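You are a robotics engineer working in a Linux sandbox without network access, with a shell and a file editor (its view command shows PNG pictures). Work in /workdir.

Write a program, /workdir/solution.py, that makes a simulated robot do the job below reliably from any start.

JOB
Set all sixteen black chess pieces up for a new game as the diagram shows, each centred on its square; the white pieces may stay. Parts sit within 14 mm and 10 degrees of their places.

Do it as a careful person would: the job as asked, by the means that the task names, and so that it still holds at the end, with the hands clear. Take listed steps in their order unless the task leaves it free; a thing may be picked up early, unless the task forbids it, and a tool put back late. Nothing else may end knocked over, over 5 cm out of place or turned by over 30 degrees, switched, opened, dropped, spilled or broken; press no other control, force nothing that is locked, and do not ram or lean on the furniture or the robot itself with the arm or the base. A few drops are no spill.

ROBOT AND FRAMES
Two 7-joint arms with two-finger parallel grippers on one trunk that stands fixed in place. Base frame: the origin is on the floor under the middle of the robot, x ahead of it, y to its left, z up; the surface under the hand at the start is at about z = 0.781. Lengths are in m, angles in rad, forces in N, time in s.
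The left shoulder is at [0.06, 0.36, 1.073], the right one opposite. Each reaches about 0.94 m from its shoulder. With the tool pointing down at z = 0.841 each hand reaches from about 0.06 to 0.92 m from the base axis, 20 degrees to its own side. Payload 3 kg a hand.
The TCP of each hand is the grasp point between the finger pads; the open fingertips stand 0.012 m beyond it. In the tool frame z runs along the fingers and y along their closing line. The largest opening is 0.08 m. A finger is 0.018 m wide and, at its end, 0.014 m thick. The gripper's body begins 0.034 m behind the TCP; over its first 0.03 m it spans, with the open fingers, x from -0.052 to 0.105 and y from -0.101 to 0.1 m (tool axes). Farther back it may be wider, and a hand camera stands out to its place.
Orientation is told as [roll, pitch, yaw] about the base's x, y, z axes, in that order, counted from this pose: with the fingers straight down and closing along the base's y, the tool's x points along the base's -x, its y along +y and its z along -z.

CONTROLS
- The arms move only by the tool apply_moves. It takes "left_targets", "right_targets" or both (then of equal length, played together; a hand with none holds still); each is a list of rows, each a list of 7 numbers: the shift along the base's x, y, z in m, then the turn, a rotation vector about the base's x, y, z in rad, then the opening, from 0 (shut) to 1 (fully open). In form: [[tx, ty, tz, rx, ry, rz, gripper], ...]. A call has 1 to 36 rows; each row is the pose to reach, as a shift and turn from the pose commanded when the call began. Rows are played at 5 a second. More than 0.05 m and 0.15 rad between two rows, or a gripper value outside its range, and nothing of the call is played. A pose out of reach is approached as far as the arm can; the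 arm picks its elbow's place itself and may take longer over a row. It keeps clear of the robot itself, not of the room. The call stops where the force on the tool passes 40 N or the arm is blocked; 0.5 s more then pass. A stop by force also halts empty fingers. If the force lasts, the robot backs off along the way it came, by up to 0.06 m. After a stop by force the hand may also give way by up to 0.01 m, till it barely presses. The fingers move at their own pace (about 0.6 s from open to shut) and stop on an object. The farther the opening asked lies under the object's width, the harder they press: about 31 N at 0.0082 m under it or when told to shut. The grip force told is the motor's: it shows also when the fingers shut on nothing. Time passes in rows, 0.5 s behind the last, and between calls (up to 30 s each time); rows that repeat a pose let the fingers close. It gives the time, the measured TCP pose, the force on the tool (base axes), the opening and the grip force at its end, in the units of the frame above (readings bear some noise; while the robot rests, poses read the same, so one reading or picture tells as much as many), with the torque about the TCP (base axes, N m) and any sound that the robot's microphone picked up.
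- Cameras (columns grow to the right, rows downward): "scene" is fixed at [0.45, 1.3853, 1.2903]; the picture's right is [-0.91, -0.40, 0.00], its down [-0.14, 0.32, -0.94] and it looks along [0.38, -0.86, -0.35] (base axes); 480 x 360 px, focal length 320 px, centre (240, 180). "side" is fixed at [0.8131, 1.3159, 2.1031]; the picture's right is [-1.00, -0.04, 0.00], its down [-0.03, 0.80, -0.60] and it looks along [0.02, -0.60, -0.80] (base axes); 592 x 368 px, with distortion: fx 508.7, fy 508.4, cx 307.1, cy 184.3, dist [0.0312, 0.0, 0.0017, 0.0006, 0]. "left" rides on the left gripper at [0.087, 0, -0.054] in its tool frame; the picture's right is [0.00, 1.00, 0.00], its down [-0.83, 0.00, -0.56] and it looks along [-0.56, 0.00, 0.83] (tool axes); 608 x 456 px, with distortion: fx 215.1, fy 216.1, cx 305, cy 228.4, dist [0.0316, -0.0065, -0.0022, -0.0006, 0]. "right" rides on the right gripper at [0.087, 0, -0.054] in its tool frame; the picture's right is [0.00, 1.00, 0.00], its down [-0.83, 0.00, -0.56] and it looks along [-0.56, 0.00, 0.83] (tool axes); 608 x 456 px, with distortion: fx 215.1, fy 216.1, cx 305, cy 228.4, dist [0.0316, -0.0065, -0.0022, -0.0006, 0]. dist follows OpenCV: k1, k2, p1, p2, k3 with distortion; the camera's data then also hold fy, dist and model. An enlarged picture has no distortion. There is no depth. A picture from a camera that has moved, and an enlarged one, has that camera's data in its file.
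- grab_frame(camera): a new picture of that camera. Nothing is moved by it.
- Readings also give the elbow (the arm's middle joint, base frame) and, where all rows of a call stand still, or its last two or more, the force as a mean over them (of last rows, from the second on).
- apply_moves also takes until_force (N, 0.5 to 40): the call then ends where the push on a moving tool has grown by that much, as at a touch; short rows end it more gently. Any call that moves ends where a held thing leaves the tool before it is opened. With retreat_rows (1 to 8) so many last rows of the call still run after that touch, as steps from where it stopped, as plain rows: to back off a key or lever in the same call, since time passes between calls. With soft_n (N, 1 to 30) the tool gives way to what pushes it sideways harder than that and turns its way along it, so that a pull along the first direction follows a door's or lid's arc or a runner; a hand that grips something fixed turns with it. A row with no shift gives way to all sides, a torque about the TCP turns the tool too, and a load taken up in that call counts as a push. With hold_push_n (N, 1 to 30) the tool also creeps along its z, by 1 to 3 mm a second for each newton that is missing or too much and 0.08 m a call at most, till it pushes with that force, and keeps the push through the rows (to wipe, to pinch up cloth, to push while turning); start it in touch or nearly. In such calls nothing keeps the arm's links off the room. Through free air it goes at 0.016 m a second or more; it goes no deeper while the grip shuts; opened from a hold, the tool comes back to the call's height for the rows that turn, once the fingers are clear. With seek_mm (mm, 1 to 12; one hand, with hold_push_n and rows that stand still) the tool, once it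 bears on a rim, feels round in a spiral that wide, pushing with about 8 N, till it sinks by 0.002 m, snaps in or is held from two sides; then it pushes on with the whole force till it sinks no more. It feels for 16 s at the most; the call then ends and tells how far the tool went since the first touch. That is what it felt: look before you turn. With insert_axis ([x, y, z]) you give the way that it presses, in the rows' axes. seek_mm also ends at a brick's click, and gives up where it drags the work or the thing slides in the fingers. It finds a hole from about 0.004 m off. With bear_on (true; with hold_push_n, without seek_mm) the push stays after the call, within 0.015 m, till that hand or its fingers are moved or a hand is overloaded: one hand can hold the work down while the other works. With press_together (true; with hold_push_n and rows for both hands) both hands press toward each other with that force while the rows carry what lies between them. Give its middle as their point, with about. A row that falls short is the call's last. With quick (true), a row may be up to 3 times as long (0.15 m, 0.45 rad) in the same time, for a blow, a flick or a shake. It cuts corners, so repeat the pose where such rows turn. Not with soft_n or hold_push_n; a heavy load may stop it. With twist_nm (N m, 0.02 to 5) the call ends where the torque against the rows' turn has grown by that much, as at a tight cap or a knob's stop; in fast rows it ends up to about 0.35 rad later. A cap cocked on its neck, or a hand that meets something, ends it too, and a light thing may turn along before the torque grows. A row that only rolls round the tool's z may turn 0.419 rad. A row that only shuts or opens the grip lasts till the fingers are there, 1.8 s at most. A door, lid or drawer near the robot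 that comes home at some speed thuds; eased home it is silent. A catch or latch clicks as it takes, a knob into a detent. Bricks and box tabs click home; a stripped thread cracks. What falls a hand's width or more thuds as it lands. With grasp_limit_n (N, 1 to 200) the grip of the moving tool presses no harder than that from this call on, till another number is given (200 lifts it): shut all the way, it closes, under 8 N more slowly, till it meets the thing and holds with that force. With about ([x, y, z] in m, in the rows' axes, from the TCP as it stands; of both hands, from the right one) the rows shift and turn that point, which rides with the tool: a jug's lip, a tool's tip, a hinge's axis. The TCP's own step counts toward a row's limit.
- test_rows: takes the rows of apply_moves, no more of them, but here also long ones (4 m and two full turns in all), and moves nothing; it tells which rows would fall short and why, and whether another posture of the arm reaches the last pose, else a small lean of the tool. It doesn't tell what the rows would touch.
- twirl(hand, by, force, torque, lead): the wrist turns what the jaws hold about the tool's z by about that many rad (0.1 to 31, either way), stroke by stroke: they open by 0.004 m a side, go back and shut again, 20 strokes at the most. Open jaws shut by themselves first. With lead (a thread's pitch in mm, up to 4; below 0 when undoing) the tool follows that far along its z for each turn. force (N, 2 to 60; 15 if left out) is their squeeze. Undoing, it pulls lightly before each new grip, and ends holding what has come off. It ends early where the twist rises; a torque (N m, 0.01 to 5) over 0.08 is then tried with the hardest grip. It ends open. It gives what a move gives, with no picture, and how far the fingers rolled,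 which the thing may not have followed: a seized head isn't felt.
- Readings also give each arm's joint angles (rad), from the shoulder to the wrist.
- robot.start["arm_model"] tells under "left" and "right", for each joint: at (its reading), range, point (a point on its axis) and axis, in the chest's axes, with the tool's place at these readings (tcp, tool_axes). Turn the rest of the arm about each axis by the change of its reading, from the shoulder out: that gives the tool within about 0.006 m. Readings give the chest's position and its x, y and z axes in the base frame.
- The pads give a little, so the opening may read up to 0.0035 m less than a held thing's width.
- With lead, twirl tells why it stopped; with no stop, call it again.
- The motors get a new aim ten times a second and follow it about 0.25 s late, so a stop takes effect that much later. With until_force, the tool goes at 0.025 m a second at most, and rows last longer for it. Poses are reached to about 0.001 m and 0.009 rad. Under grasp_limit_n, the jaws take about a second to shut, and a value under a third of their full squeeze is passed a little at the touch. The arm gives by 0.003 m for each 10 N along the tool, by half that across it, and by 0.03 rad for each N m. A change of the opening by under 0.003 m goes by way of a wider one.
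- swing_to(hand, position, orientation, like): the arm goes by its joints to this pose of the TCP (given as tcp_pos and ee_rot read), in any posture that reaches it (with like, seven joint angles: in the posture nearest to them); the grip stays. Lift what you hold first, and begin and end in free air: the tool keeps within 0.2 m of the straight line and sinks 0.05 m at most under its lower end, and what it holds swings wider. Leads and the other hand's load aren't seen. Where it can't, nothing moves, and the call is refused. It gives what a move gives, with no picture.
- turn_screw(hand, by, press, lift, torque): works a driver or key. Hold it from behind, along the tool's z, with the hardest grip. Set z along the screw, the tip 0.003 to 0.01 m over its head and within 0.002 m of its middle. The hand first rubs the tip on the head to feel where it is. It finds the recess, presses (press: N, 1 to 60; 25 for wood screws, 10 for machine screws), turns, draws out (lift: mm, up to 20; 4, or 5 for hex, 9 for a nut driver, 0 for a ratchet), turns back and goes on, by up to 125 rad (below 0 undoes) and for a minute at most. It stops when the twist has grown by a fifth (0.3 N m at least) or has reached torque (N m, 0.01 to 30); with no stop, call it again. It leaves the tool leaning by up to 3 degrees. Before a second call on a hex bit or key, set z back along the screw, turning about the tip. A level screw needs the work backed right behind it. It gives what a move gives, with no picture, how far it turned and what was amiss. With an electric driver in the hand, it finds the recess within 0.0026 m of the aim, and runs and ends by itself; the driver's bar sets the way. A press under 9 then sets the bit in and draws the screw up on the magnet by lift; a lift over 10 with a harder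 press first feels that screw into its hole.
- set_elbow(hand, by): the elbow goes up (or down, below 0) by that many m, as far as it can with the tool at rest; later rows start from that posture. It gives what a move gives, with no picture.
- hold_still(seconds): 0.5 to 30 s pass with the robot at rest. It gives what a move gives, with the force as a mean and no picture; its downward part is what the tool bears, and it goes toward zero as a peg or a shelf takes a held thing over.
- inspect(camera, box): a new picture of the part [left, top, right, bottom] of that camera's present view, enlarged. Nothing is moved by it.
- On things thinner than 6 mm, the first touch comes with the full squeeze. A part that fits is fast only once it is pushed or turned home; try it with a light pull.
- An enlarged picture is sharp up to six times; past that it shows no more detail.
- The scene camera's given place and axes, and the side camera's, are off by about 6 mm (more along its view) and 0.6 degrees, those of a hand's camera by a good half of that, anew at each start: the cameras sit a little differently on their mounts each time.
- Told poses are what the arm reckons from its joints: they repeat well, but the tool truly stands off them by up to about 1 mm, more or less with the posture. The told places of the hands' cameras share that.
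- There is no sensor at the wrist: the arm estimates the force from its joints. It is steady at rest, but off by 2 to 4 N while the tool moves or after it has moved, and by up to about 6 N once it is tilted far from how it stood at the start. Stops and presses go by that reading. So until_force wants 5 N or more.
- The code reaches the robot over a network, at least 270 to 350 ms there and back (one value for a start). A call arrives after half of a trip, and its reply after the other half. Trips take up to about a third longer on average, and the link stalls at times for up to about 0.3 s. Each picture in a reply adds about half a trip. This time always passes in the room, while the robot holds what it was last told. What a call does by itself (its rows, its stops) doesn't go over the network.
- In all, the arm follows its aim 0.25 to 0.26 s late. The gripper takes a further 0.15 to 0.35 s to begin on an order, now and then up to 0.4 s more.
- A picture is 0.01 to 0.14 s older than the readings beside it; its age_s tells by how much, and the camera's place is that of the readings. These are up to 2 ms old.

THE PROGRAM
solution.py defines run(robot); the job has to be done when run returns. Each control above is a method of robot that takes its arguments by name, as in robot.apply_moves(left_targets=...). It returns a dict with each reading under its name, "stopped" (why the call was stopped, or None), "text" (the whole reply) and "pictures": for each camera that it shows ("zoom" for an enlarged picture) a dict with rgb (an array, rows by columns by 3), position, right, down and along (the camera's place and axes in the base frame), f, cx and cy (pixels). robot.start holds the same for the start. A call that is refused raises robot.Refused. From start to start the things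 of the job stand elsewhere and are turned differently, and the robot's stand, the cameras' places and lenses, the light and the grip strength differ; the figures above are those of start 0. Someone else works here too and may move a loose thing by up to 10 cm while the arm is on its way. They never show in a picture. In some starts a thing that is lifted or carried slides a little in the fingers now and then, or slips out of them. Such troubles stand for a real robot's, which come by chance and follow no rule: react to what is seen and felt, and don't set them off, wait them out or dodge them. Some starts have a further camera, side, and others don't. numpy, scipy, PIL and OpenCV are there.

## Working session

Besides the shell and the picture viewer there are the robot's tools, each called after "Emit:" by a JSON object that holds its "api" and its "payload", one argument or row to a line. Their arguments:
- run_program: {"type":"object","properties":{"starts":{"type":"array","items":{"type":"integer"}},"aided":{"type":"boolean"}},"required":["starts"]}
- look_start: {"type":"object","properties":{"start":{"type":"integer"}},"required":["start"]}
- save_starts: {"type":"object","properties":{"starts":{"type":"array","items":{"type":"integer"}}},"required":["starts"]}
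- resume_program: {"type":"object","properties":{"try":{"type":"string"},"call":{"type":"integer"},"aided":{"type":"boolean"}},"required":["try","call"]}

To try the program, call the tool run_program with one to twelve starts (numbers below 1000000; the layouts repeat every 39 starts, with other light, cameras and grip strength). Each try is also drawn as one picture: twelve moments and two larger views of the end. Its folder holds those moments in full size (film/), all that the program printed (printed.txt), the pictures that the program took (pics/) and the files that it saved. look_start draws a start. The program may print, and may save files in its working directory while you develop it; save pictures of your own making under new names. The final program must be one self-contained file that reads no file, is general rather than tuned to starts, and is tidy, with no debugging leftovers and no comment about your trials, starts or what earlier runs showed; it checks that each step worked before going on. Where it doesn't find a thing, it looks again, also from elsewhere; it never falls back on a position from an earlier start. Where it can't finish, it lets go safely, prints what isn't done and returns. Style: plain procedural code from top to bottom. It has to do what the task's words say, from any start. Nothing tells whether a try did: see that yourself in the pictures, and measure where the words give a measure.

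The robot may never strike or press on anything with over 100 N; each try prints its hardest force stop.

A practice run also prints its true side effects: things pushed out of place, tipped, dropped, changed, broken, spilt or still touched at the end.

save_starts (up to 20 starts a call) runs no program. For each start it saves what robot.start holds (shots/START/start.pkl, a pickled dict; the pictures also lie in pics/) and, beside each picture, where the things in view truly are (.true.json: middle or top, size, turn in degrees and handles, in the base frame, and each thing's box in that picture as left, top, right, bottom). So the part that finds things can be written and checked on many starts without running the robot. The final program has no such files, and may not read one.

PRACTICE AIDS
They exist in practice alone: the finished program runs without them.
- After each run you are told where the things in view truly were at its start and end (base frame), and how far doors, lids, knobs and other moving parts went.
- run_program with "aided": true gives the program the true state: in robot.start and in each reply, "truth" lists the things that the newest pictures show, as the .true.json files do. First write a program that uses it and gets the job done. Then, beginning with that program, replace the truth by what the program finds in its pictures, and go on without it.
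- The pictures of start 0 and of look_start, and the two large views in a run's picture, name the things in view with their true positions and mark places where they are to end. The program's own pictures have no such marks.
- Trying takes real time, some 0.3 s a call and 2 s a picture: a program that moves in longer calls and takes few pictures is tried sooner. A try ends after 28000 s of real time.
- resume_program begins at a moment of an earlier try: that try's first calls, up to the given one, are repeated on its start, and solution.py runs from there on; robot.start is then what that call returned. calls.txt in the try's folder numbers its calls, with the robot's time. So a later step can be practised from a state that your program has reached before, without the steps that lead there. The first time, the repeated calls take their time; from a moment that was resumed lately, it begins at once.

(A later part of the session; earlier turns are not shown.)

```bash
cd /workdir && cat src/b_calib.py src/c_shapes.py
```

```text
def hole_points():
    rank, file, offset = np.meshgrid(np.arange(8), np.arange(8), (-HOLE_STEP, 0, HOLE_STEP))
    return np.c_[((rank - 3.5) * PITCH + offset).ravel(), ((file - 3.5) * PITCH).ravel(), np.zeros(rank.size)]


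def dot_response(view):
    level = log_brightness(view)
    response = cv2.GaussianBlur(level, (0, 0), 3.5) - cv2.GaussianBlur(level, (0, 0), 1.2)
    around = cv2.morphologyEx(cv2.GaussianBlur(level, (0, 0), 1.2), cv2.MORPH_CLOSE, np.ones((9, 9)))
    alone = cv2.dilate(around, np.ones((5, 5))) - cv2.erode(around, np.ones((5, 5))) < 0.25
    return np.where(view["free"] & alone, response, 0).astype(np.float32)


def find_dots(response):
    """Sub-pixel places of the small dark dots in a picture."""
    peaks = (response == cv2.dilate(response, np.ones((5, 5)))) & (response > 0.035)
    peaks[:2] = peaks[-2:] = peaks[:, :2] = peaks[:, -2:] = False
    v, u = np.nonzero(peaks)
    middle = response[v, u]
    shifts = [0.5 * (a - b) / (a + b - 2 * middle - 1e-9)
              for a, b in ((response[v, u - 1], response[v, u + 1]), (response[v - 1, u], response[v + 1, u]))]
    return np.c_[u + shifts[0], v + shifts[1]]


def match_holes(view, board):
    """Pairs of a hole of the board and its dot in the picture, found by sliding the hole pattern."""
    holes = hole_points()
    response = dot_response(view)
    dots = find_dots(response)
    if len(dots) < 12:
        return holes[:0], dots[:0]
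    steps = np.arange(-0.013, 0.0131, 0.001)
    trials = np.array(list(itertools.product(steps, steps, [0.0])))
    soft = cv2.dilate(np.minimum(response, 0.1), np.ones((3, 3)))
    best = (-np.inf, None)
    for lift in (-0.008, -0.004, 0.0, 0.004, 0.008):
        points = to_base(board, holes)[None] + trials[:, None] + lift * UP
        scores = sample(soft, project(view, points)[0]).sum(1)
        if scores.max() > best[0]:
            best = (scores.max(), points[np.argmax(scores)])
    distance, index = cKDTree(dots).query(project(view, best[1])[0])
    near = distance < 2.5
    return holes[near], dots[index[near]]


def calibrate(job, views):
    """Fit the board's pose and both cameras' mount errors to the holes seen in the views."""

    def unpack(x):
        return np.array([x[0], x[1], PLATE_Z + BOARD_STEP, x[2]]), dict(zip(HANDS, x[3:].reshape(2, 6)))

    def misfit(x, pairs):
        board, mounts = unpack(x)
        parts = [(project(view, to_base(board, holes), camera_of(view, mounts[view["hand"]]))[0] - dots).ravel()
                 for view, (holes, dots) in zip(views, pairs)]
        return np.concatenate(parts + [x[3:] / np.tile([0.003] * 3 + [0.006] * 3, 2)])

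    x = np.r_[job["board"][[0, 1, 3]], job["mount"]["right"], job["mount"]["left"]]
    for _ in range(2):
        pairs = [match_holes(view, job["board"]) for view in views]
        x = least_squares(misfit, x, args=(pairs,), loss="soft_l1", f_scale=0.7, x_scale="jac").x
        job["board"], job["mount"] = unpack(x)
        for view in views:
            view["camera"] = camera_of(view, job["mount"][view["hand"]])
    errors = np.abs(misfit(x, pairs)[:-12])
    return len(errors) // 2, float(np.median(errors)) if len(errors) else np.inf


# Each turned shape is a stack of convex parts, listed as (height, radius) in mm.
PROFILES = {
    "pawn": [[(0, 12.5), (6, 12.5), (9, 10.5), (11.5, 6.8)], [(11.5, 6.8), (16, 4.3)], [(16, 4.3), (26, 2.6)],
             [(25.5, 4), (27, 7.4), (29.5, 3)], [(30, 3), (32.5, 5.7), (37, 7.2), (41.5, 5.5), (44, 1.5)]],
    "rook": [[(0, 14), (6, 14), (10, 12), (15, 9.5)], [(15, 8.4), (40, 6.5)], [(39, 6.5), (42, 8.7), (53, 10)]],
    "knight": [[(0, 14.5), (7, 14.5), (11, 10.5)]],
    "bishop": [[(0, 14), (6, 14), (10, 12), (15, 9.5), (18, 7)], [(18, 7), (25, 4.8), (34, 4)],
               [(33.5, 5), (35, 9.8), (37.5, 5.3)], [(37, 4.6), (44, 6.5), (49, 7.2), (54, 5.8), (60, 2.4)],
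               [(60, 2.4), (63, 3.4), (66, 1.5)]],
    "queen": [[(0, 16), (7, 16), (11, 13.5), (15, 10.7), (19, 8)], [(19, 8), (27, 5.3)], [(27, 5.3), (45, 4)],
              [(44, 5), (46, 10.6), (49, 6.3)], [(49, 6), (60, 5.6)], [(58, 5.4), (68, 8.8), (72, 2.5)],
              [(72, 2.3), (74, 2.6), (76, 1.5)]],
    "king": [[(0, 16.5), (8, 16.5), (12, 14), (17, 11.3), (21, 8.5)], [(21, 8.5), (30, 5.6)], [(30, 5.6), (50, 4.4)],
             [(49, 5), (51, 11.2), (54, 6.6)], [(54, 6.2), (63, 5.6)], [(62, 5.5), (72, 8.8), (75.5, 3.5)],
             [(75, 2), (81, 3.5), (86, 2)]],
}
# The knight's body faces +x; its convex parts are listed as (x, height, half thickness) in mm.
KNIGHT_BODY = [
    [(-10, 11, 6), (-5, 11, 10.5), (10, 11, 11), (13.5, 20, 10), (-12, 20, 8.5), (-14, 22, 5), (-13, 35, 6.5), (3, 36, 7)],
    [(-13, 35, 6.5), (3, 36, 7), (-9, 48, 6.3), (-4, 55, 6), (1, 59, 5.5), (4, 58, 5.5), (6, 51, 6.3)],
    [(2, 38, 7), (5, 52, 6.3), (17, 42, 4.5), (17.5, 36, 5), (13, 32, 5.5)],
]
KINDS = tuple(PROFILES)
# Where a piece is gripped, measured from its foot: when it stands and when it lies.
GRIP_HEIGHT = {"pawn": (0.035, 0.034), "rook": (0.049, 0.048), "knight": (0.050, 0.040),
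               "bishop": (0.054, 0.050), "queen": (0.069, 0.066), "king": (0.073, 0.070)}
BACK_RANK = ("rook", "knight", "bishop", "queen", "king", "bishop", "knight", "rook")


def rings(profile, count):
    angles = np.arange(count) * 2 * np.pi / count
    return np.array([(r * np.cos(a), r * np.sin(a), h) for h, r in profile for a in angles]) / 1000


def build_shape(kind):
    """Corner points of the convex parts, and a cloud of surface points, in the piece's own frame."""
    parts = [rings(profile, 14) for profile in PROFILES[kind]]
    cloud = []
    for profile in PROFILES[kind]:
        heights, radii = np.array(profile).T
        levels = np.union1d(heights, np.arange(heights[0], heights[-1], 3.0))
        cloud.append(rings(zip(levels, np.interp(levels, heights, radii)), 24))
    if kind == "knight":
        for body in KNIGHT_BODY:
            part = np.array([(x, s * t, h) for x, h, t in body for s in (1, -1)]) / 1000
            parts.append(part)
            cloud += [(share * part[:, None] + (1 - share) * part).reshape(-1, 3) for share in (0.1, 0.25, 0.4, 0.5)]
    points = np.vstack(parts)
    return {"points": points, "splits": np.cumsum([len(p) for p in parts])[:-1], "cloud": np.vstack(cloud),
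            "height": points[:, 2].max(), "radius": PROFILES[kind][0][0][1] / 1000}


SHAPES = {kind: build_shape(kind) for kind in KINDS}


def surface_z(board, place):
    """Height of what lies under a point: the board, the plate or the table."""
    reach = np.abs(to_board(board, place)[..., :2]).max(-1)
    return board[2] - np.where(reach < BOARD_HALF, 0.0, np.where(reach < PLATE_HALF, BOARD_STEP, TABLE_DROP))


def piece_axes(heading, tilt, spin):
    """Axes of a piece that is spun about its own axis, then tipped toward a heading."""
    ch, sh, ct, st, cs, ss = (f(a) for a in (heading, tilt, spin) for f in (np.cos, np.sin))
    return (np.array([[ch, -sh, 0], [sh, ch, 0], [0, 0, 1]]) @ np.array([[ct, 0, st], [0, 1, 0], [-st, 0, ct]])
            @ np.array([[cs, -ss, 0], [ss, cs, 0], [0, 0, 1]]))


def make_piece(kind, colour, foot, heading=0.0, tilt=0.0, spin=0.0):
    return {"kind": kind, "colour": colour, "foot": np.array(foot, float), "axes": piece_axes(heading, tilt, spin)}


def piece_points(piece, which="cloud"):
    return piece["foot"] + SHAPES[piece["kind"]][which] @ piece["axes"].T


def piece_middle(piece):
    return piece["foot"] + piece["axes"][:, 2] * SHAPES[piece["kind"]]["height"] / 2


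def tilt_of(piece):
    return np.arccos(np.clip(piece["axes"][2, 2], -1, 1))


def silhouette(view, piece):
    """The window of the picture that a piece covers and its mask there; None if it is out of view."""
    pixels, depth = project(view, piece_points(piece, "points"))
    height, width = view["free"].shape
    left, top = np.maximum(pixels.min(0).astype(int) - 1, 0)
    right, bottom = np.minimum(pixels.max(0).astype(int) + 3, (width, height))
    if right <= left or bottom <= top or depth.min() < 0.02:
        return None
    mask = np.zeros((bottom - top, right - left), np.uint8)
    corners = np.round((pixels - (left, top)) * 16).astype(np.int32)
    edges = (0, *SHAPES[piece["kind"]]["splits"], len(corners))
    for first, last in zip(edges, edges[1:]):
        cv2.fillConvexPoly(mask, cv2.convexHull(corners[first:last]), 1, cv2.LINE_8, 4)
    return (slice(top, bottom), slice(left, right)), mask


def cover(view, pieces):
    """Mask of the pixels that any of the pieces covers."""
    covered = np.zeros(view["free"].shape, np.uint8)
    for piece in pieces:
        shown = silhouette(view, piece)
        if shown:
            covered[shown[0]] |= shown[1]
    return covered
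```

```bash
cd /workdir && cat src/d_detect.py src/e_arm.py
```

```text
def ground_points(view, board, drop):
    """Board-frame x and y, and the depth, of what each pixel shows on a level plane below the board's top."""
    place, axes = view["camera"]
    height, width = view["free"].shape
    v, u = np.mgrid[:height, :width].astype(np.float32)
    rays = np.stack([(u - view["cx"]) / view["fx"], (v - view["cy"]) / view["fy"], np.ones_like(u)], -1)
    rays = rays @ (axes @ turn(UP, board[3]))
    eye = to_board(board, place)
    length = (eye[2] + drop) / np.maximum(-rays[..., 2], 1e-3)
    return eye[0] + length * rays[..., 0], eye[1] + length * rays[..., 1], length


def against_backdrop(levels, mask):
    """Log colours relative to a smooth backdrop, fitted to the lighter of the masked pixels."""
    height, width = mask.shape
    v, u = np.mgrid[-1:1:height * 1j, -1:1:width * 1j].astype(np.float32)
    terms = np.stack([u ** i * v ** j for i in range(4) for j in range(4 - i)], -1)
    rows, values = terms[::4, ::4][mask[::4, ::4]], levels[::4, ::4][mask[::4, ::4]]
    keep = values.mean(1) > np.percentile(values.mean(1), 70) - 0.5
    for limit in (0.25, 0.15, 0.08, 0.06):
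        weights = np.linalg.lstsq(rows[keep], values[keep], rcond=1e-4)[0]
        keep = (values - rows @ weights).mean(1) > -limit
    return levels - terms @ weights


def add_evidence(view, board):
    """Per colour, how much each pixel speaks for a piece (+1) or for bare plywood (-1); 0 where it can't tell."""
    top = np.maximum(*np.abs(ground_points(view, board, 0.0)[:2]))
    x, y, depth = ground_points(view, board, BOARD_STEP)
    view["pixel areas"] = (1000 * depth / view["fx"]) ** 2
    low = np.maximum(np.abs(x), np.abs(y))
    plywood = view["free"] & (low < PLATE_HALF - 0.003)
    view["black"], view["white"] = np.zeros((2, *plywood.shape), np.float32)
    if plywood.sum() < 4000:
        return
    colours = against_backdrop(np.log(cv2.GaussianBlur(view["rgb"].astype(np.float32), (0, 0), 0.8) + 2), plywood)
    light = colours.mean(2)
    yellow = cv2.GaussianBlur((colours[..., 0] + 3 * colours[..., 1]) / 4 - colours[..., 2], (0, 0), 1.0)
    black = cv2.dilate(np.clip((-light - 5 * yellow - 1.35) / 0.4, -1, 1), np.ones((3, 3)))
    white = np.clip((yellow - 0.08 * light - 0.095) / 0.05, -1, 1)
    rim = (top > BOARD_HALF - 0.002) & (low < BOARD_HALF + 0.003)
    label = (x < -0.255) & (np.abs(y) < 0.06)
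    near_black = cv2.dilate((black > 0).astype(np.uint8), np.ones((5, 5))) > 0
    view["black"] = np.where(plywood & ~(rim & (black > 0)) & (white < 0.5), black, 0).astype(np.float32)
    view["white"] = np.where(plywood & ~rim & ~label & ~near_black, white, 0).astype(np.float32)


def unexplained(views, pieces, colour):
    """The evidence for a colour that the given pieces don't account for."""
    return [view[colour] * (1 - cover(view, pieces)) for view in views]


def pixel_area(view, place):
    """Square millimetres that one pixel spans at a place."""
    return (1000 * (place - view["camera"][0]) @ view["camera"][1][2] / view["fx"]) ** 2


def support(views, maps, piece, absolute=False):
    """The evidence under a piece's silhouettes, in square millimetres."""
    total = 0.0
    for view, evidence in zip(views, maps):
        shown = silhouette(view, piece)
        if shown:
            patch = evidence[shown[0]]
            weight = view.get("weight") or pixel_area(view, piece["foot"])
            total += weight * float(np.vdot(np.abs(patch) if absolute else patch, shown[1]))
    return total


def purity(views, maps, piece):
    return support(views, maps, piece) / (support(views, maps, piece, True) + 20)


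def nudged(piece, way, amount, frame):
    """The piece shifted along an axis of the frame (0-2), turned about one (3-5) or spun about its own (6)."""
    if way < 3:
        return dict(piece, foot=piece["foot"] + amount * frame[:, way])
    height = SHAPES[piece["kind"]]["height"]
    pivot = piece["foot"] + 0.35 * height * piece["axes"][:, 2]
    if way == 6:
        spin = turn(piece["axes"][:, 2], amount / 0.012)
    else:
        spin = turn(frame[:, way - 3], amount / (0.45 * height))
    return dict(piece, foot=pivot + spin @ (piece["foot"] - pivot), axes=spin @ piece["axes"])


def refine(views, maps, piece, ways, steps=(0.003, 0.0015, 0.0007, 0.0003), frame=np.eye(3)):
    """Climb to the pose with the most support; gives the piece and its support."""
    views = [dict(view, weight=pixel_area(view, piece["foot"])) for view in views]
    ways = tuple(ways) + ((6,) if piece["kind"] == "knight" else ())
    best = support(views, maps, piece)
    for step in steps:
        for _ in range(6):
            before = best
            for way in ways:
                for sign in (1, -1):
                    trial = nudged(piece, way, sign * step, frame)
                    gain = support(views, maps, trial)
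                    if gain > best:
                        piece, best = trial, gain
                        break
            if best == before:
                break
    return piece, best


def standing_fits(views, maps, seed, colour):
    fits = {}
    for kind in KINDS:
        spins = np.arange(8) * np.pi / 4 if kind == "knight" else [0.0]
        trials = [make_piece(kind, colour, seed, spin=spin) for spin in spins]
        trials.sort(key=lambda trial: -support(views, maps, trial))
        fits[kind] = max((refine(views, maps, trial, (0, 1), (0.003, 0.0015)) for trial in trials[:3]),
                         key=lambda fit: fit[1])
        if kind == "pawn":
            seed = fits[kind][0]["foot"]
    return fits


def settled(board, piece):
    """A lying piece, tipped and lowered to where it comes to rest on what is under it."""
    hinge = np.cross(UP, piece["axes"][:, 2])
    weight = piece["foot"] + 0.3 * SHAPES[piece["kind"]]["height"] * piece["axes"][:, 2]
    tips = Rotation.from_rotvec(np.radians(np.arange(-15, 15.1))[:, None] * hinge).as_matrix()
    points = weight + (piece_points(piece)[::2] - weight) @ tips.transpose(0, 2, 1)
    lifts = (surface_z(board, points) - points[..., 2]).max(1)
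    best = np.argmin(lifts)
    return dict(piece, foot=weight + tips[best] @ (piece["foot"] - weight) + lifts[best] * UP,
                axes=tips[best] @ piece["axes"])


def lying_piece(board, kind, colour, place, along, heading, spin):
    """A piece on its side, with the point `along` its axis above the given place."""
    piece = make_piece(kind, colour, (0, 0, 0), heading, np.radians(97), spin)
    piece["foot"] = place - along * piece["axes"][:, 2]
    piece["foot"][2] += surface_z(board, place) - piece_points(piece, "points")[:, 2].min()
    return piece


def refine_lying(views, maps, board, piece, steps):
    for step in steps:
        piece = settled(board, refine(views, maps, piece, (0, 1, 5), (step,))[0])
    return piece, support(views, maps, piece)


def fits_at(views, maps, board, seed, colour):
    """For each kind, the pose near a place, standing or lying, that best explains the evidence, with its support."""
    fits = standing_fits(views, maps, seed, colour)
    standing = max(gain for _, gain in fits.values())
    for kind in KINDS:
        spins = np.radians([90, -90]) if kind == "knight" else [0.0]
        spots = (0.006, 0.45 * SHAPES[kind]["height"], 0.8 * SHAPES[kind]["height"])
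        trials = [lying_piece(board, kind, colour, seed, along, heading, spin)
                  for along in spots for heading in np.arange(12) * np.pi / 6 for spin in spins]
        gains = np.array([support(views, maps, trial) for trial in trials])
        for index in np.argsort(-gains)[:3]:
            if gains[index] > 0.45 * standing:
                fit = refine_lying(views, maps, board, trials[index], (0.005, 0.0025, 0.0012))
                fits[kind] = max(fits[kind], fit, key=lambda fit: fit[1])
    return fits


def seed_places(views, maps, board, far):
    """Places where the views agree that something of a piece is just above the ground, best first."""
    xs, ys = np.arange(-PLATE_HALF, far, 0.002), np.arange(-PLATE_HALF, PLATE_HALF, 0.002)
    grid = to_base(board, np.stack([*np.meshgrid(xs, ys, indexing="ij"), np.zeros((len(xs), len(ys)))], -1))
    grid[..., 2] = surface_z(board, grid)
    votes = np.array([sample(evidence, project(view, grid + 0.007 * UP)[0]) for view, evidence in zip(views, maps)])
    score = cv2.GaussianBlur(votes.sum(0) / (np.abs(votes).sum(0) + 0.7), (0, 0), 2.5)
    peaks = (score == cv2.dilate(score, np.ones((9, 9)))) & (score > 0.15)
    return grid[peaks][np.argsort(-score[peaks])]


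def axis_points(piece):
    return piece["foot"] + np.linspace(0.005, SHAPES[piece["kind"]]["height"], 8)[:, None] * piece["axes"][:, 2]


def overlaps(piece, other):
    return np.linalg.norm(axis_points(piece)[:, None] - axis_points(other), axis=2).min() < 0.015


def find_pieces(views, board, colour, known, far):
    """The pieces of a colour that the views show besides the known ones, each with its fits by kind."""
    found, tried = [], []
    for _ in range(2):
        maps = unexplained(views, known + [piece for piece, _ in found], colour)
        for seed in seed_places(views, maps, board, far):
            if any(np.linalg.norm(seed - other) < 0.005 for other in tried):
                continue
            tried.append(seed)
            probe = make_piece("pawn", colour, seed)
            if support(views, maps, probe, True) < 400 or purity(views, maps, probe) < -0.35:
                continue
            fits = fits_at(views, maps, board, seed, colour)
            piece, gain = max(fits.values(), key=lambda fit: fit[1])
            if gain > 450 and purity(views, maps, piece) > 0.35 and not any(
                    overlaps(piece, other) for other in known + [other for other, _ in found]):
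                found.append((piece, fits))
                maps = [evidence * (1 - cover(view, [piece])) for view, evidence in zip(views, maps)]
    return found


def polished(views, maps, board, piece):
    """The best pose near a piece's; one that stands is only taken to lean where that fits clearly better."""
    if tilt_of(piece) > 0.7:
        return refine_lying(views, maps, board, piece, (0.0015, 0.0007))
    straight = refine(views, maps, piece, (0, 1), (0.0015, 0.0007))
    leaning = refine(views, maps, straight[0], (0, 1, 3, 4), (0.0015, 0.0007))
    return leaning if leaning[1] > 1.04 * straight[1] and 0.1 < tilt_of(leaning[0]) < 0.35 else straight


def name_black_pieces(views, board, found):
    """The found pieces, given the kinds of a full set in the way that fits the views best."""
    slots = BACK_RANK + ("pawn",) * 8
    pieces = [piece for piece, _ in found]
    fits = []
    for index, (_, rough) in enumerate(found):
        maps = unexplained(views, pieces[:index] + pieces[index + 1:], "black")
        top = max(gain for _, gain in rough.values())
        fits.append({kind: polished(views, maps, board, piece) if gain > 0.6 * top else (piece, support(views, maps, piece))
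                     for kind, (piece, gain) in rough.items()})
    gains = np.array([[fit[kind][1] for kind in slots] for fit in fits]).reshape(len(fits), len(slots))
    return [fits[i][slots[j]][0] for i, j in zip(*linear_sum_assignment(gains, maximize=True))]


def stray_area(view, pieces):
    """Size in square millimetres of the largest black patch that none of the pieces accounts for."""
    stray = (view["black"] > 0.9) & (cv2.dilate(cover(view, pieces), np.ones((15, 15))) == 0)
    stray = cv2.morphologyEx(stray.astype(np.uint8), cv2.MORPH_OPEN, np.ones((5, 5)))
    count, labels = cv2.connectedComponents(stray)
    return max(np.bincount(labels.ravel(), view["pixel areas"].ravel())[1:count], default=0.0)


def unit(vectors):
    return vectors / np.maximum(np.linalg.norm(vectors, axis=-1, keepdims=True), 1e-9)


def dot(a, b):
    return (a * b).sum(-1)


def across(vectors, directions):
    return unit(vectors - dot(vectors, directions)[..., None] * directions)


def bearing(hand, place):
    return np.arctan2(place[..., 1] - SIDE[hand] * SHOULDER[1], place[..., 0] - SHOULDER[0])


def hand_pose(job, hand):
    """The hand's present pose as (x, y, z, yaw, lean), with the yaw wound as the last joint is."""
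    place, axes = tool_pose(job, hand)
    rough = bearing(hand, place) + SIDE[hand] * job["reading"][hand + "_joint angles"][6]
    yaw = np.arctan2(-axes[0, 1], axes[1, 1])
    return np.array([*place, rough + wrapped(yaw - rough), np.arctan2(-axes[2, 0], -axes[2, 2])])


def arm_posture(hand, poses):
    """For poses (x, y, z, yaw, lean) with the elbow up: the wrist's place, its reach and the last three joints."""
    shoulder = SHOULDER * (1, SIDE[hand], 1)
    axes = tool_axes(poses[..., 3], poses[..., 4])
    fingers = axes[..., 2]
    flange = poses[..., :3] - FLANGE_LENGTH * fingers
    offset = across(flange - shoulder, fingers)
    for _ in range(6):
        wrist = flange - WRIST_OFFSET * offset
        stretch = np.linalg.norm(wrist - shoulder, axis=-1)
        cosine = (stretch ** 2 + FOREARM ** 2 - UPPER_ARM ** 2) / (2 * stretch * FOREARM)
        dip = (np.arccos(np.clip(cosine, -1, 1)) + FOREARM_BEND)[..., None]
        outward = unit(wrist - shoulder)
        forearm = np.cos(dip) * outward + np.sin(dip) * across(-UP, outward)
        offset = across(forearm, fingers)
    roll = np.arccos(np.clip(dot(unit(np.cross(UP, outward)), unit(np.cross(forearm, fingers))), -1, 1))
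    bend = np.arccos(np.clip(dot(forearm, fingers), -1, 1))
    rough = SIDE[hand] * (poses[..., 3] - bearing(hand, poses))
    twist = np.arctan2(-SIDE[hand] * dot(offset, axes[..., 1]), -dot(offset, axes[..., 0]))
    return wrist, stretch, roll, bend, rough + wrapped(twist - rough)


def ramp(value, easy, limit):
    """0 up to the easy value, rising to 1 at the limit, and endless past it."""
    share = np.maximum((value - easy) / (limit - easy), 0)
    return np.where(share > 1, np.inf, share ** 2)


def strain(hand, poses, terrain):
    """How awkward poses are for an arm; endless where it can't take them or its wrist would come too low."""
    wrist, stretch, roll, bend, twist = arm_posture(hand, poses)
    room = wrist[..., 2] - look_up(terrain["wide"], wrist[..., 0], wrist[..., 1]) - 0.05 * np.sin(roll)
    return (2 * ramp(stretch, 0.67, 0.712) + ramp(roll, 0.7, 1.7) + 2 * ramp(bend, 0.8, 0.35)
            + ramp(twist, 1.0, 1.85) + ramp(twist, -2.5, -3.4) + ramp(room, 0.11, 0.075))
```

```bash
cd /workdir && cat src/f_plan.py
```

```text
def look_up(image, x, y):
    """Values of a height map at base-frame places."""
    u, v = (np.reshape((a - low) / CELL, (-1, np.shape(a)[-1] if np.ndim(a) else 1)).astype(np.float32)
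            for a, low in ((y, MAP_CORNER[1]), (x, MAP_CORNER[0])))
    return cv2.remap(image, u, v, cv2.INTER_NEAREST, borderMode=cv2.BORDER_REPLICATE).reshape(np.shape(x))


def disc(radius):
    return cv2.getStructuringElement(cv2.MORPH_ELLIPSE, (2 * round(radius / CELL) + 1,) * 2)


def bare_ground(board):
    """Height map of the board, the plate and the table, raised where other things stand about."""
    cells = np.stack([*np.mgrid[:MAP_SIZE[0], :MAP_SIZE[1]], np.zeros(MAP_SIZE)], -1) * CELL + (*MAP_CORNER, 0)
    x, y, _ = np.moveaxis(to_board(board, cells), -1, 0)
    beside = np.abs(y) - PLATE_HALF
    zones = [(x > PLATE_HALF - 0.02, 0.4), ((x > 0.09) & (beside > 0.005), 0.11), (x > 0.168, 0.09),
             (beside > 0.06, 0.045), (beside > 0.02, 0.025)]
    ground = np.select([zone for zone, _ in zones], [board[2] + rise for _, rise in zones], surface_z(board, cells))
    return cv2.dilate(ground.astype(np.float32), disc(0.002))


def terrain_without(job, piece):
    """Height maps of all but one piece, grown by each of the margins, and a widely grown one for the wrist."""
    tops = np.zeros(MAP_SIZE, np.float32)
    for other in job["pieces"]:
        if other is not piece:
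            points = piece_points(other)
            cells = np.round((points[:, :2] - MAP_CORNER) / CELL).astype(int)
            np.maximum.at(tops, tuple(np.clip(cells, 0, np.array(MAP_SIZE) - 1).T), points[:, 2])
    maps = [np.maximum(job["ground"], cv2.dilate(tops, disc(margin)) + np.float32(margin)) for margin in MARGINS]
    return {"maps": maps, "wide": cv2.dilate(maps[0], np.ones((65, 65), np.uint8))}


def underside(points):
    """The lowest and outermost of the points over each cell of a coarse grid."""
    points = points[np.argsort(points[:, 2] - 0.3 * np.hypot(points[:, 0], points[:, 1]))]
    cells = np.round(points[:, :2] / 0.005) @ (1000, 1)
    return points[np.unique(cells, return_index=True)[1]].astype(np.float32)


@functools.lru_cache(None)
def hand_underside(gap_mm, lean_degrees):
    """Underside of the hand about its TCP at a heading of zero; all but the fingers get some slack."""
    parts = []
    for index, box in enumerate(hand_boxes(gap_mm / 1000)):
        ticks = [np.linspace(low, high, int((high - low) / 0.004) + 2) for low, high in box.T]
        points = np.stack(np.meshgrid(*ticks), -1).reshape(-1, 3) @ tool_axes(0, np.radians(lean_degrees)).T
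        parts.append(points - 0.004 * UP * (index < 6))
    points = underside(np.vstack(parts))
    return points[points[:, 2] < 0.12]


def outline(gap, lean, load=None):
    """Underside of the hand, and of a piece that is given in the tool's frame."""
    points = hand_underside(round(1000 * gap), round(np.degrees(lean)))
    if load is None:
        return points
    return np.vstack([points, underside(piece_points(load) @ tool_axes(0, lean).T)])


def needed_height(image, points, poses):
    """For each pose, the lowest TCP height at which the points stay above a height map."""
    x, y, _, yaw, _ = poses.astype(np.float32).T[..., None]
    cos, sin = np.cos(yaw), np.sin(yaw)
    heights = look_up(image, x + cos * points[:, 0] - sin * points[:, 1], y + sin * points[:, 0] + cos * points[:, 1])
    return (heights - points[:, 2]).max(1)


def pose_costs(hand, poses, points, terrain):
    """Cost of coming straight down into poses: the arm's strain, and how close the hand gets to things."""
    costs = strain(hand, poses, terrain) + strain(hand, poses + (0, 0, 0.09, 0, 0), terrain)
    usable = np.isfinite(costs)
    if usable.any():
        for image, penalty in zip(terrain["maps"], (np.inf, 2.5, 1.0)):
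            blocked = needed_height(image, points, poses[usable]) > poses[usable, 2] + 0.0005
            costs[usable] += np.where(blocked, penalty, 0)
    return costs + (poses[:, 4] / 0.6) ** 2


def in_frame(piece, place, axes):
    """The piece as seen from a frame, such as the tool's."""
    return dict(piece, foot=(piece["foot"] - place) @ axes, axes=axes.T @ piece["axes"])


def from_frame(load, place, axes):
    return dict(load, foot=place + axes @ load["foot"], axes=axes @ load["axes"])


def frame_of(pose):
    return pose[:3], tool_axes(pose[3], pose[4])


def is_lying(piece):
    return tilt_of(piece) > 0.7


def azimuth(vector):
    return np.arctan2(vector[1], vector[0])


def grip_width(load, reach=0.0):
    """Width of a piece in the tool's frame between the pads, or within some reach of them."""
    points = piece_points(load)
    between = (np.abs(points[:, 0]) < 0.009 + reach) & (points[:, 2] < 0.012 + reach) & (points[:, 2] > -0.008 - 4 * reach)
    return 2 * np.abs(points[between, 1]).max() if between.any() else 0.0


def grip_place(job, piece, lean):
    """Where the TCP goes to take a piece by its head, with the fingertips just clear of the ground."""
    place = piece["foot"] + GRIP_HEIGHT[piece["kind"]][int(is_lying(piece))] * piece["axes"][:, 2]
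    floor = surface_z(job["board"], place) + 0.0015 + 0.012 * np.cos(lean) + 0.009 * abs(np.sin(lean))
    return np.array([place[0], place[1], max(place[2], floor)])


def ways_to_take(job, piece, terrain):
    """The best grip for each hand, lean and (where the piece has one) side: (cost, hand, pose, opening)."""
    ways = []
    if is_lying(piece):
        heading = azimuth(piece["axes"][:, 2])
        choices = [([heading + k * np.pi], np.radians(lean) * (1 if k % 2 else -1))
                   for k in range(-2, 3) for lean in LYING_LEANS]
    elif piece["kind"] == "knight":
        heading = azimuth(piece["axes"][:, 0])
        choices = [([heading + k * np.pi], np.radians(lean)) for k in range(-2, 3) for lean in LEANS]
    else:
        choices = [(YAWS, np.radians(lean)) for lean in LEANS]
    for yaws, lean in choices:
        poses = np.array([(*grip_place(job, piece, lean), 0, lean)] * len(yaws))
        poses[:, 3] = yaws
        opening = grip_width(in_frame(piece, *frame_of(poses[0])), 0.003) + 0.014
        for hand in HANDS:
            costs = pose_costs(hand, poses, outline(opening, lean), terrain) + setbacks(job, hand, poses)
            costs += 0.15 * np.abs(poses[:, 3] - hand_pose(job, hand)[3]) + 0.5 * (hand != job["working"])
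            if np.isfinite(costs.min()):
                ways.append({"hand": hand, "poses": poses, "costs": costs, "opening": opening})
    return sorted(ways, key=lambda way: way["costs"].min())


def setbacks(job, hand, poses):
    """Extra cost of poses near those that have already gone wrong."""
    costs = np.zeros(len(poses))
    for other_hand, pose in job["failures"]:
        costs += 3.0 * (other_hand == hand) * (np.abs(poses - pose) < (0.015, 0.015, 0.03, 0.4, 0.12)).all(1)
    return costs


def resting_poses(board, load, spot, yaws, lean):
    """Poses that rest a held piece on the ground, with its foot (or, if it lies, its middle) at a spot."""
    level = from_frame(load, np.zeros(3), tool_axes(0, lean))
    anchor = piece_middle(level) if is_lying(level) else level["foot"]
    x = spot[0] - np.cos(yaws) * anchor[0] + np.sin(yaws) * anchor[1]
    y = spot[1] - np.sin(yaws) * anchor[0] - np.cos(yaws) * anchor[1]
    z = surface_z(board, spot) - piece_points(level, "points")[:, 2].min() + 0.0003
    return np.stack(np.broadcast_arrays(x, y, z, yaws, lean), -1)


def upright_lean(load):
    """The lean of the tool at which a held piece stands straight."""
    return np.arctan2(-load["axes"][0, 2], -load["axes"][2, 2])


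def best_move(job, piece, ways, spot, terrain, goal):
    """Cheapest way to bring a piece to a spot, to "stand", to stand "square" (a knight facing left) or to "lie"."""
    best = None
    for way in ways:
        if best and way["costs"].min() > best["cost"]:
            break
        hand, takes = way["hand"], way["poses"]
        load = in_frame(piece, *frame_of(takes[0]))
        leans = [(takes[0, 4], 0.0)]
        if goal != "lie" and is_lying(piece):
            upright = upright_lean(load)
            leans = [(upright - np.sign(upright) * short, 4 * short) for short in (0.0, 0.12, 0.22)]
        yaws = YAWS
        level = tool_axes(0, leans[0][0]) @ load["axes"]
        if goal == "lie":
            yaws = job["board"][3] + np.pi - azimuth(level[:, 2]) + 2 * np.pi * np.arange(-1, 2)
        elif goal == "square" and piece["kind"] == "knight":
            yaws = job["board"][3] + np.pi / 2 - azimuth(level[:, 0]) + 2 * np.pi * np.arange(-1, 2)
        for lean, extra in leans:
            if abs(lean) > 1.2:
                continue
            puts = resting_poses(job["board"], load, spot, yaws, lean)
            costs = pose_costs(hand, puts, outline(way["opening"], lean, load), terrain) + setbacks(job, hand, puts)
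            costs = way["costs"][:, None] + costs + extra + 0.3 * np.abs(takes[:, 3:4] - puts[:, 3])
            i, j = np.unravel_index(np.argmin(costs), costs.shape)
            if costs[i, j] < (best["cost"] if best else np.inf):
                best = {"cost": costs[i, j], "piece": piece, "hand": hand, "take": takes[i], "put": puts[j],
                        "opening": way["opening"], "spot": spot, "goal": goal}
    return best


def outcome(move):
    """The piece as a move leaves it."""
    piece = from_frame(in_frame(move["piece"], *frame_of(move["take"])), *frame_of(move["put"]))
    if move["goal"] == "lie":
        return piece
    foot = np.array([*move["spot"][:2], piece_points(piece, "points")[:, 2].min()])
    return make_piece(piece["kind"], piece["colour"], foot, spin=azimuth(piece["axes"][:, 0]))


def carry_route(hand, start, end, gap, load, terrain):
    """The poses of a route between two poses that keeps a held piece low and goes round other pieces."""
    shares = np.linspace(0, 1, 49)
    sideways = unit(np.cross(UP, end[:3] - start[:3]))
    detours = np.array(list(itertools.product(np.arange(-5, 6) * 0.022, repeat=2)))
    bends = np.array([np.interp(shares, (0, 0.25, 0.75, 1), (0, *detour, 0)) for detour in detours])
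    routes = np.repeat((start + shares[:, None] * (end - start))[None], len(detours), 0)
    routes[..., :3] += bends[..., None] * sideways
    heights = np.full(len(routes), max(start[2], end[2]))
    for stage in np.array_split(np.arange(len(shares)), 1 + int(abs(end[4] - start[4]) / 0.12)):
        points = outline(gap, routes[0, stage, 4].mean(), load)
        needed = needed_height(terrain["maps"][-1], points, routes[:, stage].reshape(-1, 5))
        heights = np.maximum(heights, needed.reshape(len(routes), -1).max(1))
    routes[..., 2] = heights[:, None] + CARRY_LIFT
    lengths = np.linalg.norm(np.diff(routes[..., :2], axis=1), axis=2).sum(1)
    costs = 40 * (heights - max(start[2], end[2])) + 4 * lengths + np.minimum(strain(hand, routes, terrain), 40).max(1) / 2
    best = np.argmin(costs)
    return routes[best, [0, 12, 36, 48]], costs[best]


def squares(board):
    """The kind of piece and the place for each square of the first two ranks; the A file is on the robot's left."""
    return [(kind, to_base(board, ((rank - 3.5) * PITCH, (3.5 - file) * PITCH, 0)))
            for rank, kinds in enumerate((BACK_RANK, ["pawn"] * 8)) for file, kind in enumerate(kinds)]


def miss(piece, place):
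    return np.linalg.norm(piece["foot"][:2] - place[:2])


def unplaced(job, tolerance):
    """Each black piece that isn't yet standing on a square of its kind, with the square that it is to go to."""
    pieces = [piece for piece in job["pieces"] if piece["colour"] == "black"]
    targets = squares(job["board"])
    costs = np.array([[1e3 if piece["kind"] != kind else miss(piece, place) ** 2 - (miss(piece, place) < 0.02)
                       for kind, place in targets] for piece in pieces]).reshape(len(pieces), len(targets))
    pairs = [(pieces[i], targets[j][1]) for i, j in zip(*linear_sum_assignment(costs))]
    return [(piece, place) for piece, place in pairs if miss(piece, place) > tolerance or tilt_of(piece) > 0.1]


def room_at(job, piece, spot):
    """How far the nearest other piece is from a spot."""
    return min(np.linalg.norm(piece_points(other, "points")[:, :2] - spot[:2], axis=1).min()
               for other in job["pieces"] if other is not piece)


def spare_spots(job, piece, square, wanted):
    """Free places on the front margin and the near ranks where a piece can wait, the handiest first."""
    xs = (-0.255, *((np.arange(4) - 3.5) * PITCH))
    spots = to_base(job["board"], [(x, y, 0) for x in xs for y in (np.arange(6) - 2.5) * PITCH])
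    spots = [spot for spot in spots if room_at(job, piece, spot) > 0.03 and miss(piece, spot) > 0.03
             and all(np.linalg.norm(spot - place) > 0.045 for place in wanted)]
    return sorted(spots, key=lambda spot: miss(piece, spot) + 1.5 * np.linalg.norm(spot - square))


def cheapest(moves, count):
    """The cheapest of the first few moves that are possible."""
    return min(itertools.islice(filter(None, moves), count), key=lambda move: move["cost"], default=None)


def onward(job, move, terrain, spots, goal):
    """The move, with the cost of a second one that takes the piece on to one of the spots; None if there is none."""
    if move is None:
        return None
    piece = outcome(move)
    ways = ways_to_take(job, piece, terrain)
    second = cheapest((best_move(job, piece, ways, spot, terrain, goal) for spot in spots), 1)
    return second and dict(move, cost=move["cost"] + second["cost"])


def raise_move(job, piece, square, wanted):
    """A move that stands a lying piece up, or else lays it where it can be stood up."""
    terrain = terrain_without(job, piece)
    ways = ways_to_take(job, piece, terrain)
    spots = spare_spots(job, piece, square, wanted)
    if piece["kind"] != "knight" and room_at(job, piece, square) > 0.024:
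        spots.insert(0, square)
    move = cheapest((best_move(job, piece, ways, spot, terrain, "stand") for spot in spots), 12)
    if move:
        return move
    ways = [way for way in ways if abs(way["poses"][0, 4]) < 0.3]
    moves = (best_move(job, piece, ways, spot, terrain, "lie") for spot in spots)
    return cheapest((onward(job, move, terrain, spots, "stand") for move in moves), 4)


def next_move(job, tolerance):
    """The next thing to do: stand a piece up, bring one to its square, or else bring one to a spare spot."""
    todo = unplaced(job, tolerance)
    wanted = [square for _, square in todo]
    for piece, square in todo:
        move = is_lying(piece) and raise_move(job, piece, square, wanted)
        if move:
            return move
    moves = []
    for piece, square in todo:
        if not is_lying(piece) and room_at(job, piece, square) > SHAPES[piece["kind"]]["radius"] + 0.006:
            terrain = terrain_without(job, piece)
            move = best_move(job, piece, ways_to_take(job, piece, terrain), square, terrain, "square")
            if move:
                move["cost"] += 2.0 * (piece["kind"] == "pawn")
                moves.append((move, terrain))
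    moves = sorted(moves, key=lambda entry: entry[0]["cost"])[:5]
    for move, terrain in moves:
        load = in_frame(move["piece"], *frame_of(move["take"]))
        move["route"], cost = carry_route(move["hand"], move["take"], move["put"], move["opening"], load, terrain)
        move["cost"] += cost
    move = cheapest((move for move, _ in moves), 5)
    if move:
        return move
    for piece, square in sorted(todo, key=lambda pair: min(miss(pair[0], place) for place in wanted)):
        if not is_lying(piece):
            terrain = terrain_without(job, piece)
            ways = ways_to_take(job, piece, terrain)
            moves = (best_move(job, piece, ways, spot, terrain, "stand") for spot in spare_spots(job, piece, square, wanted))
            if room_at(job, piece, square) > SHAPES[piece["kind"]]["radius"] + 0.006:
                moves = (onward(job, move, terrain, [square], "square") for move in moves)
            move = cheapest(moves, 4)
            if move:
                return move
    return None
```

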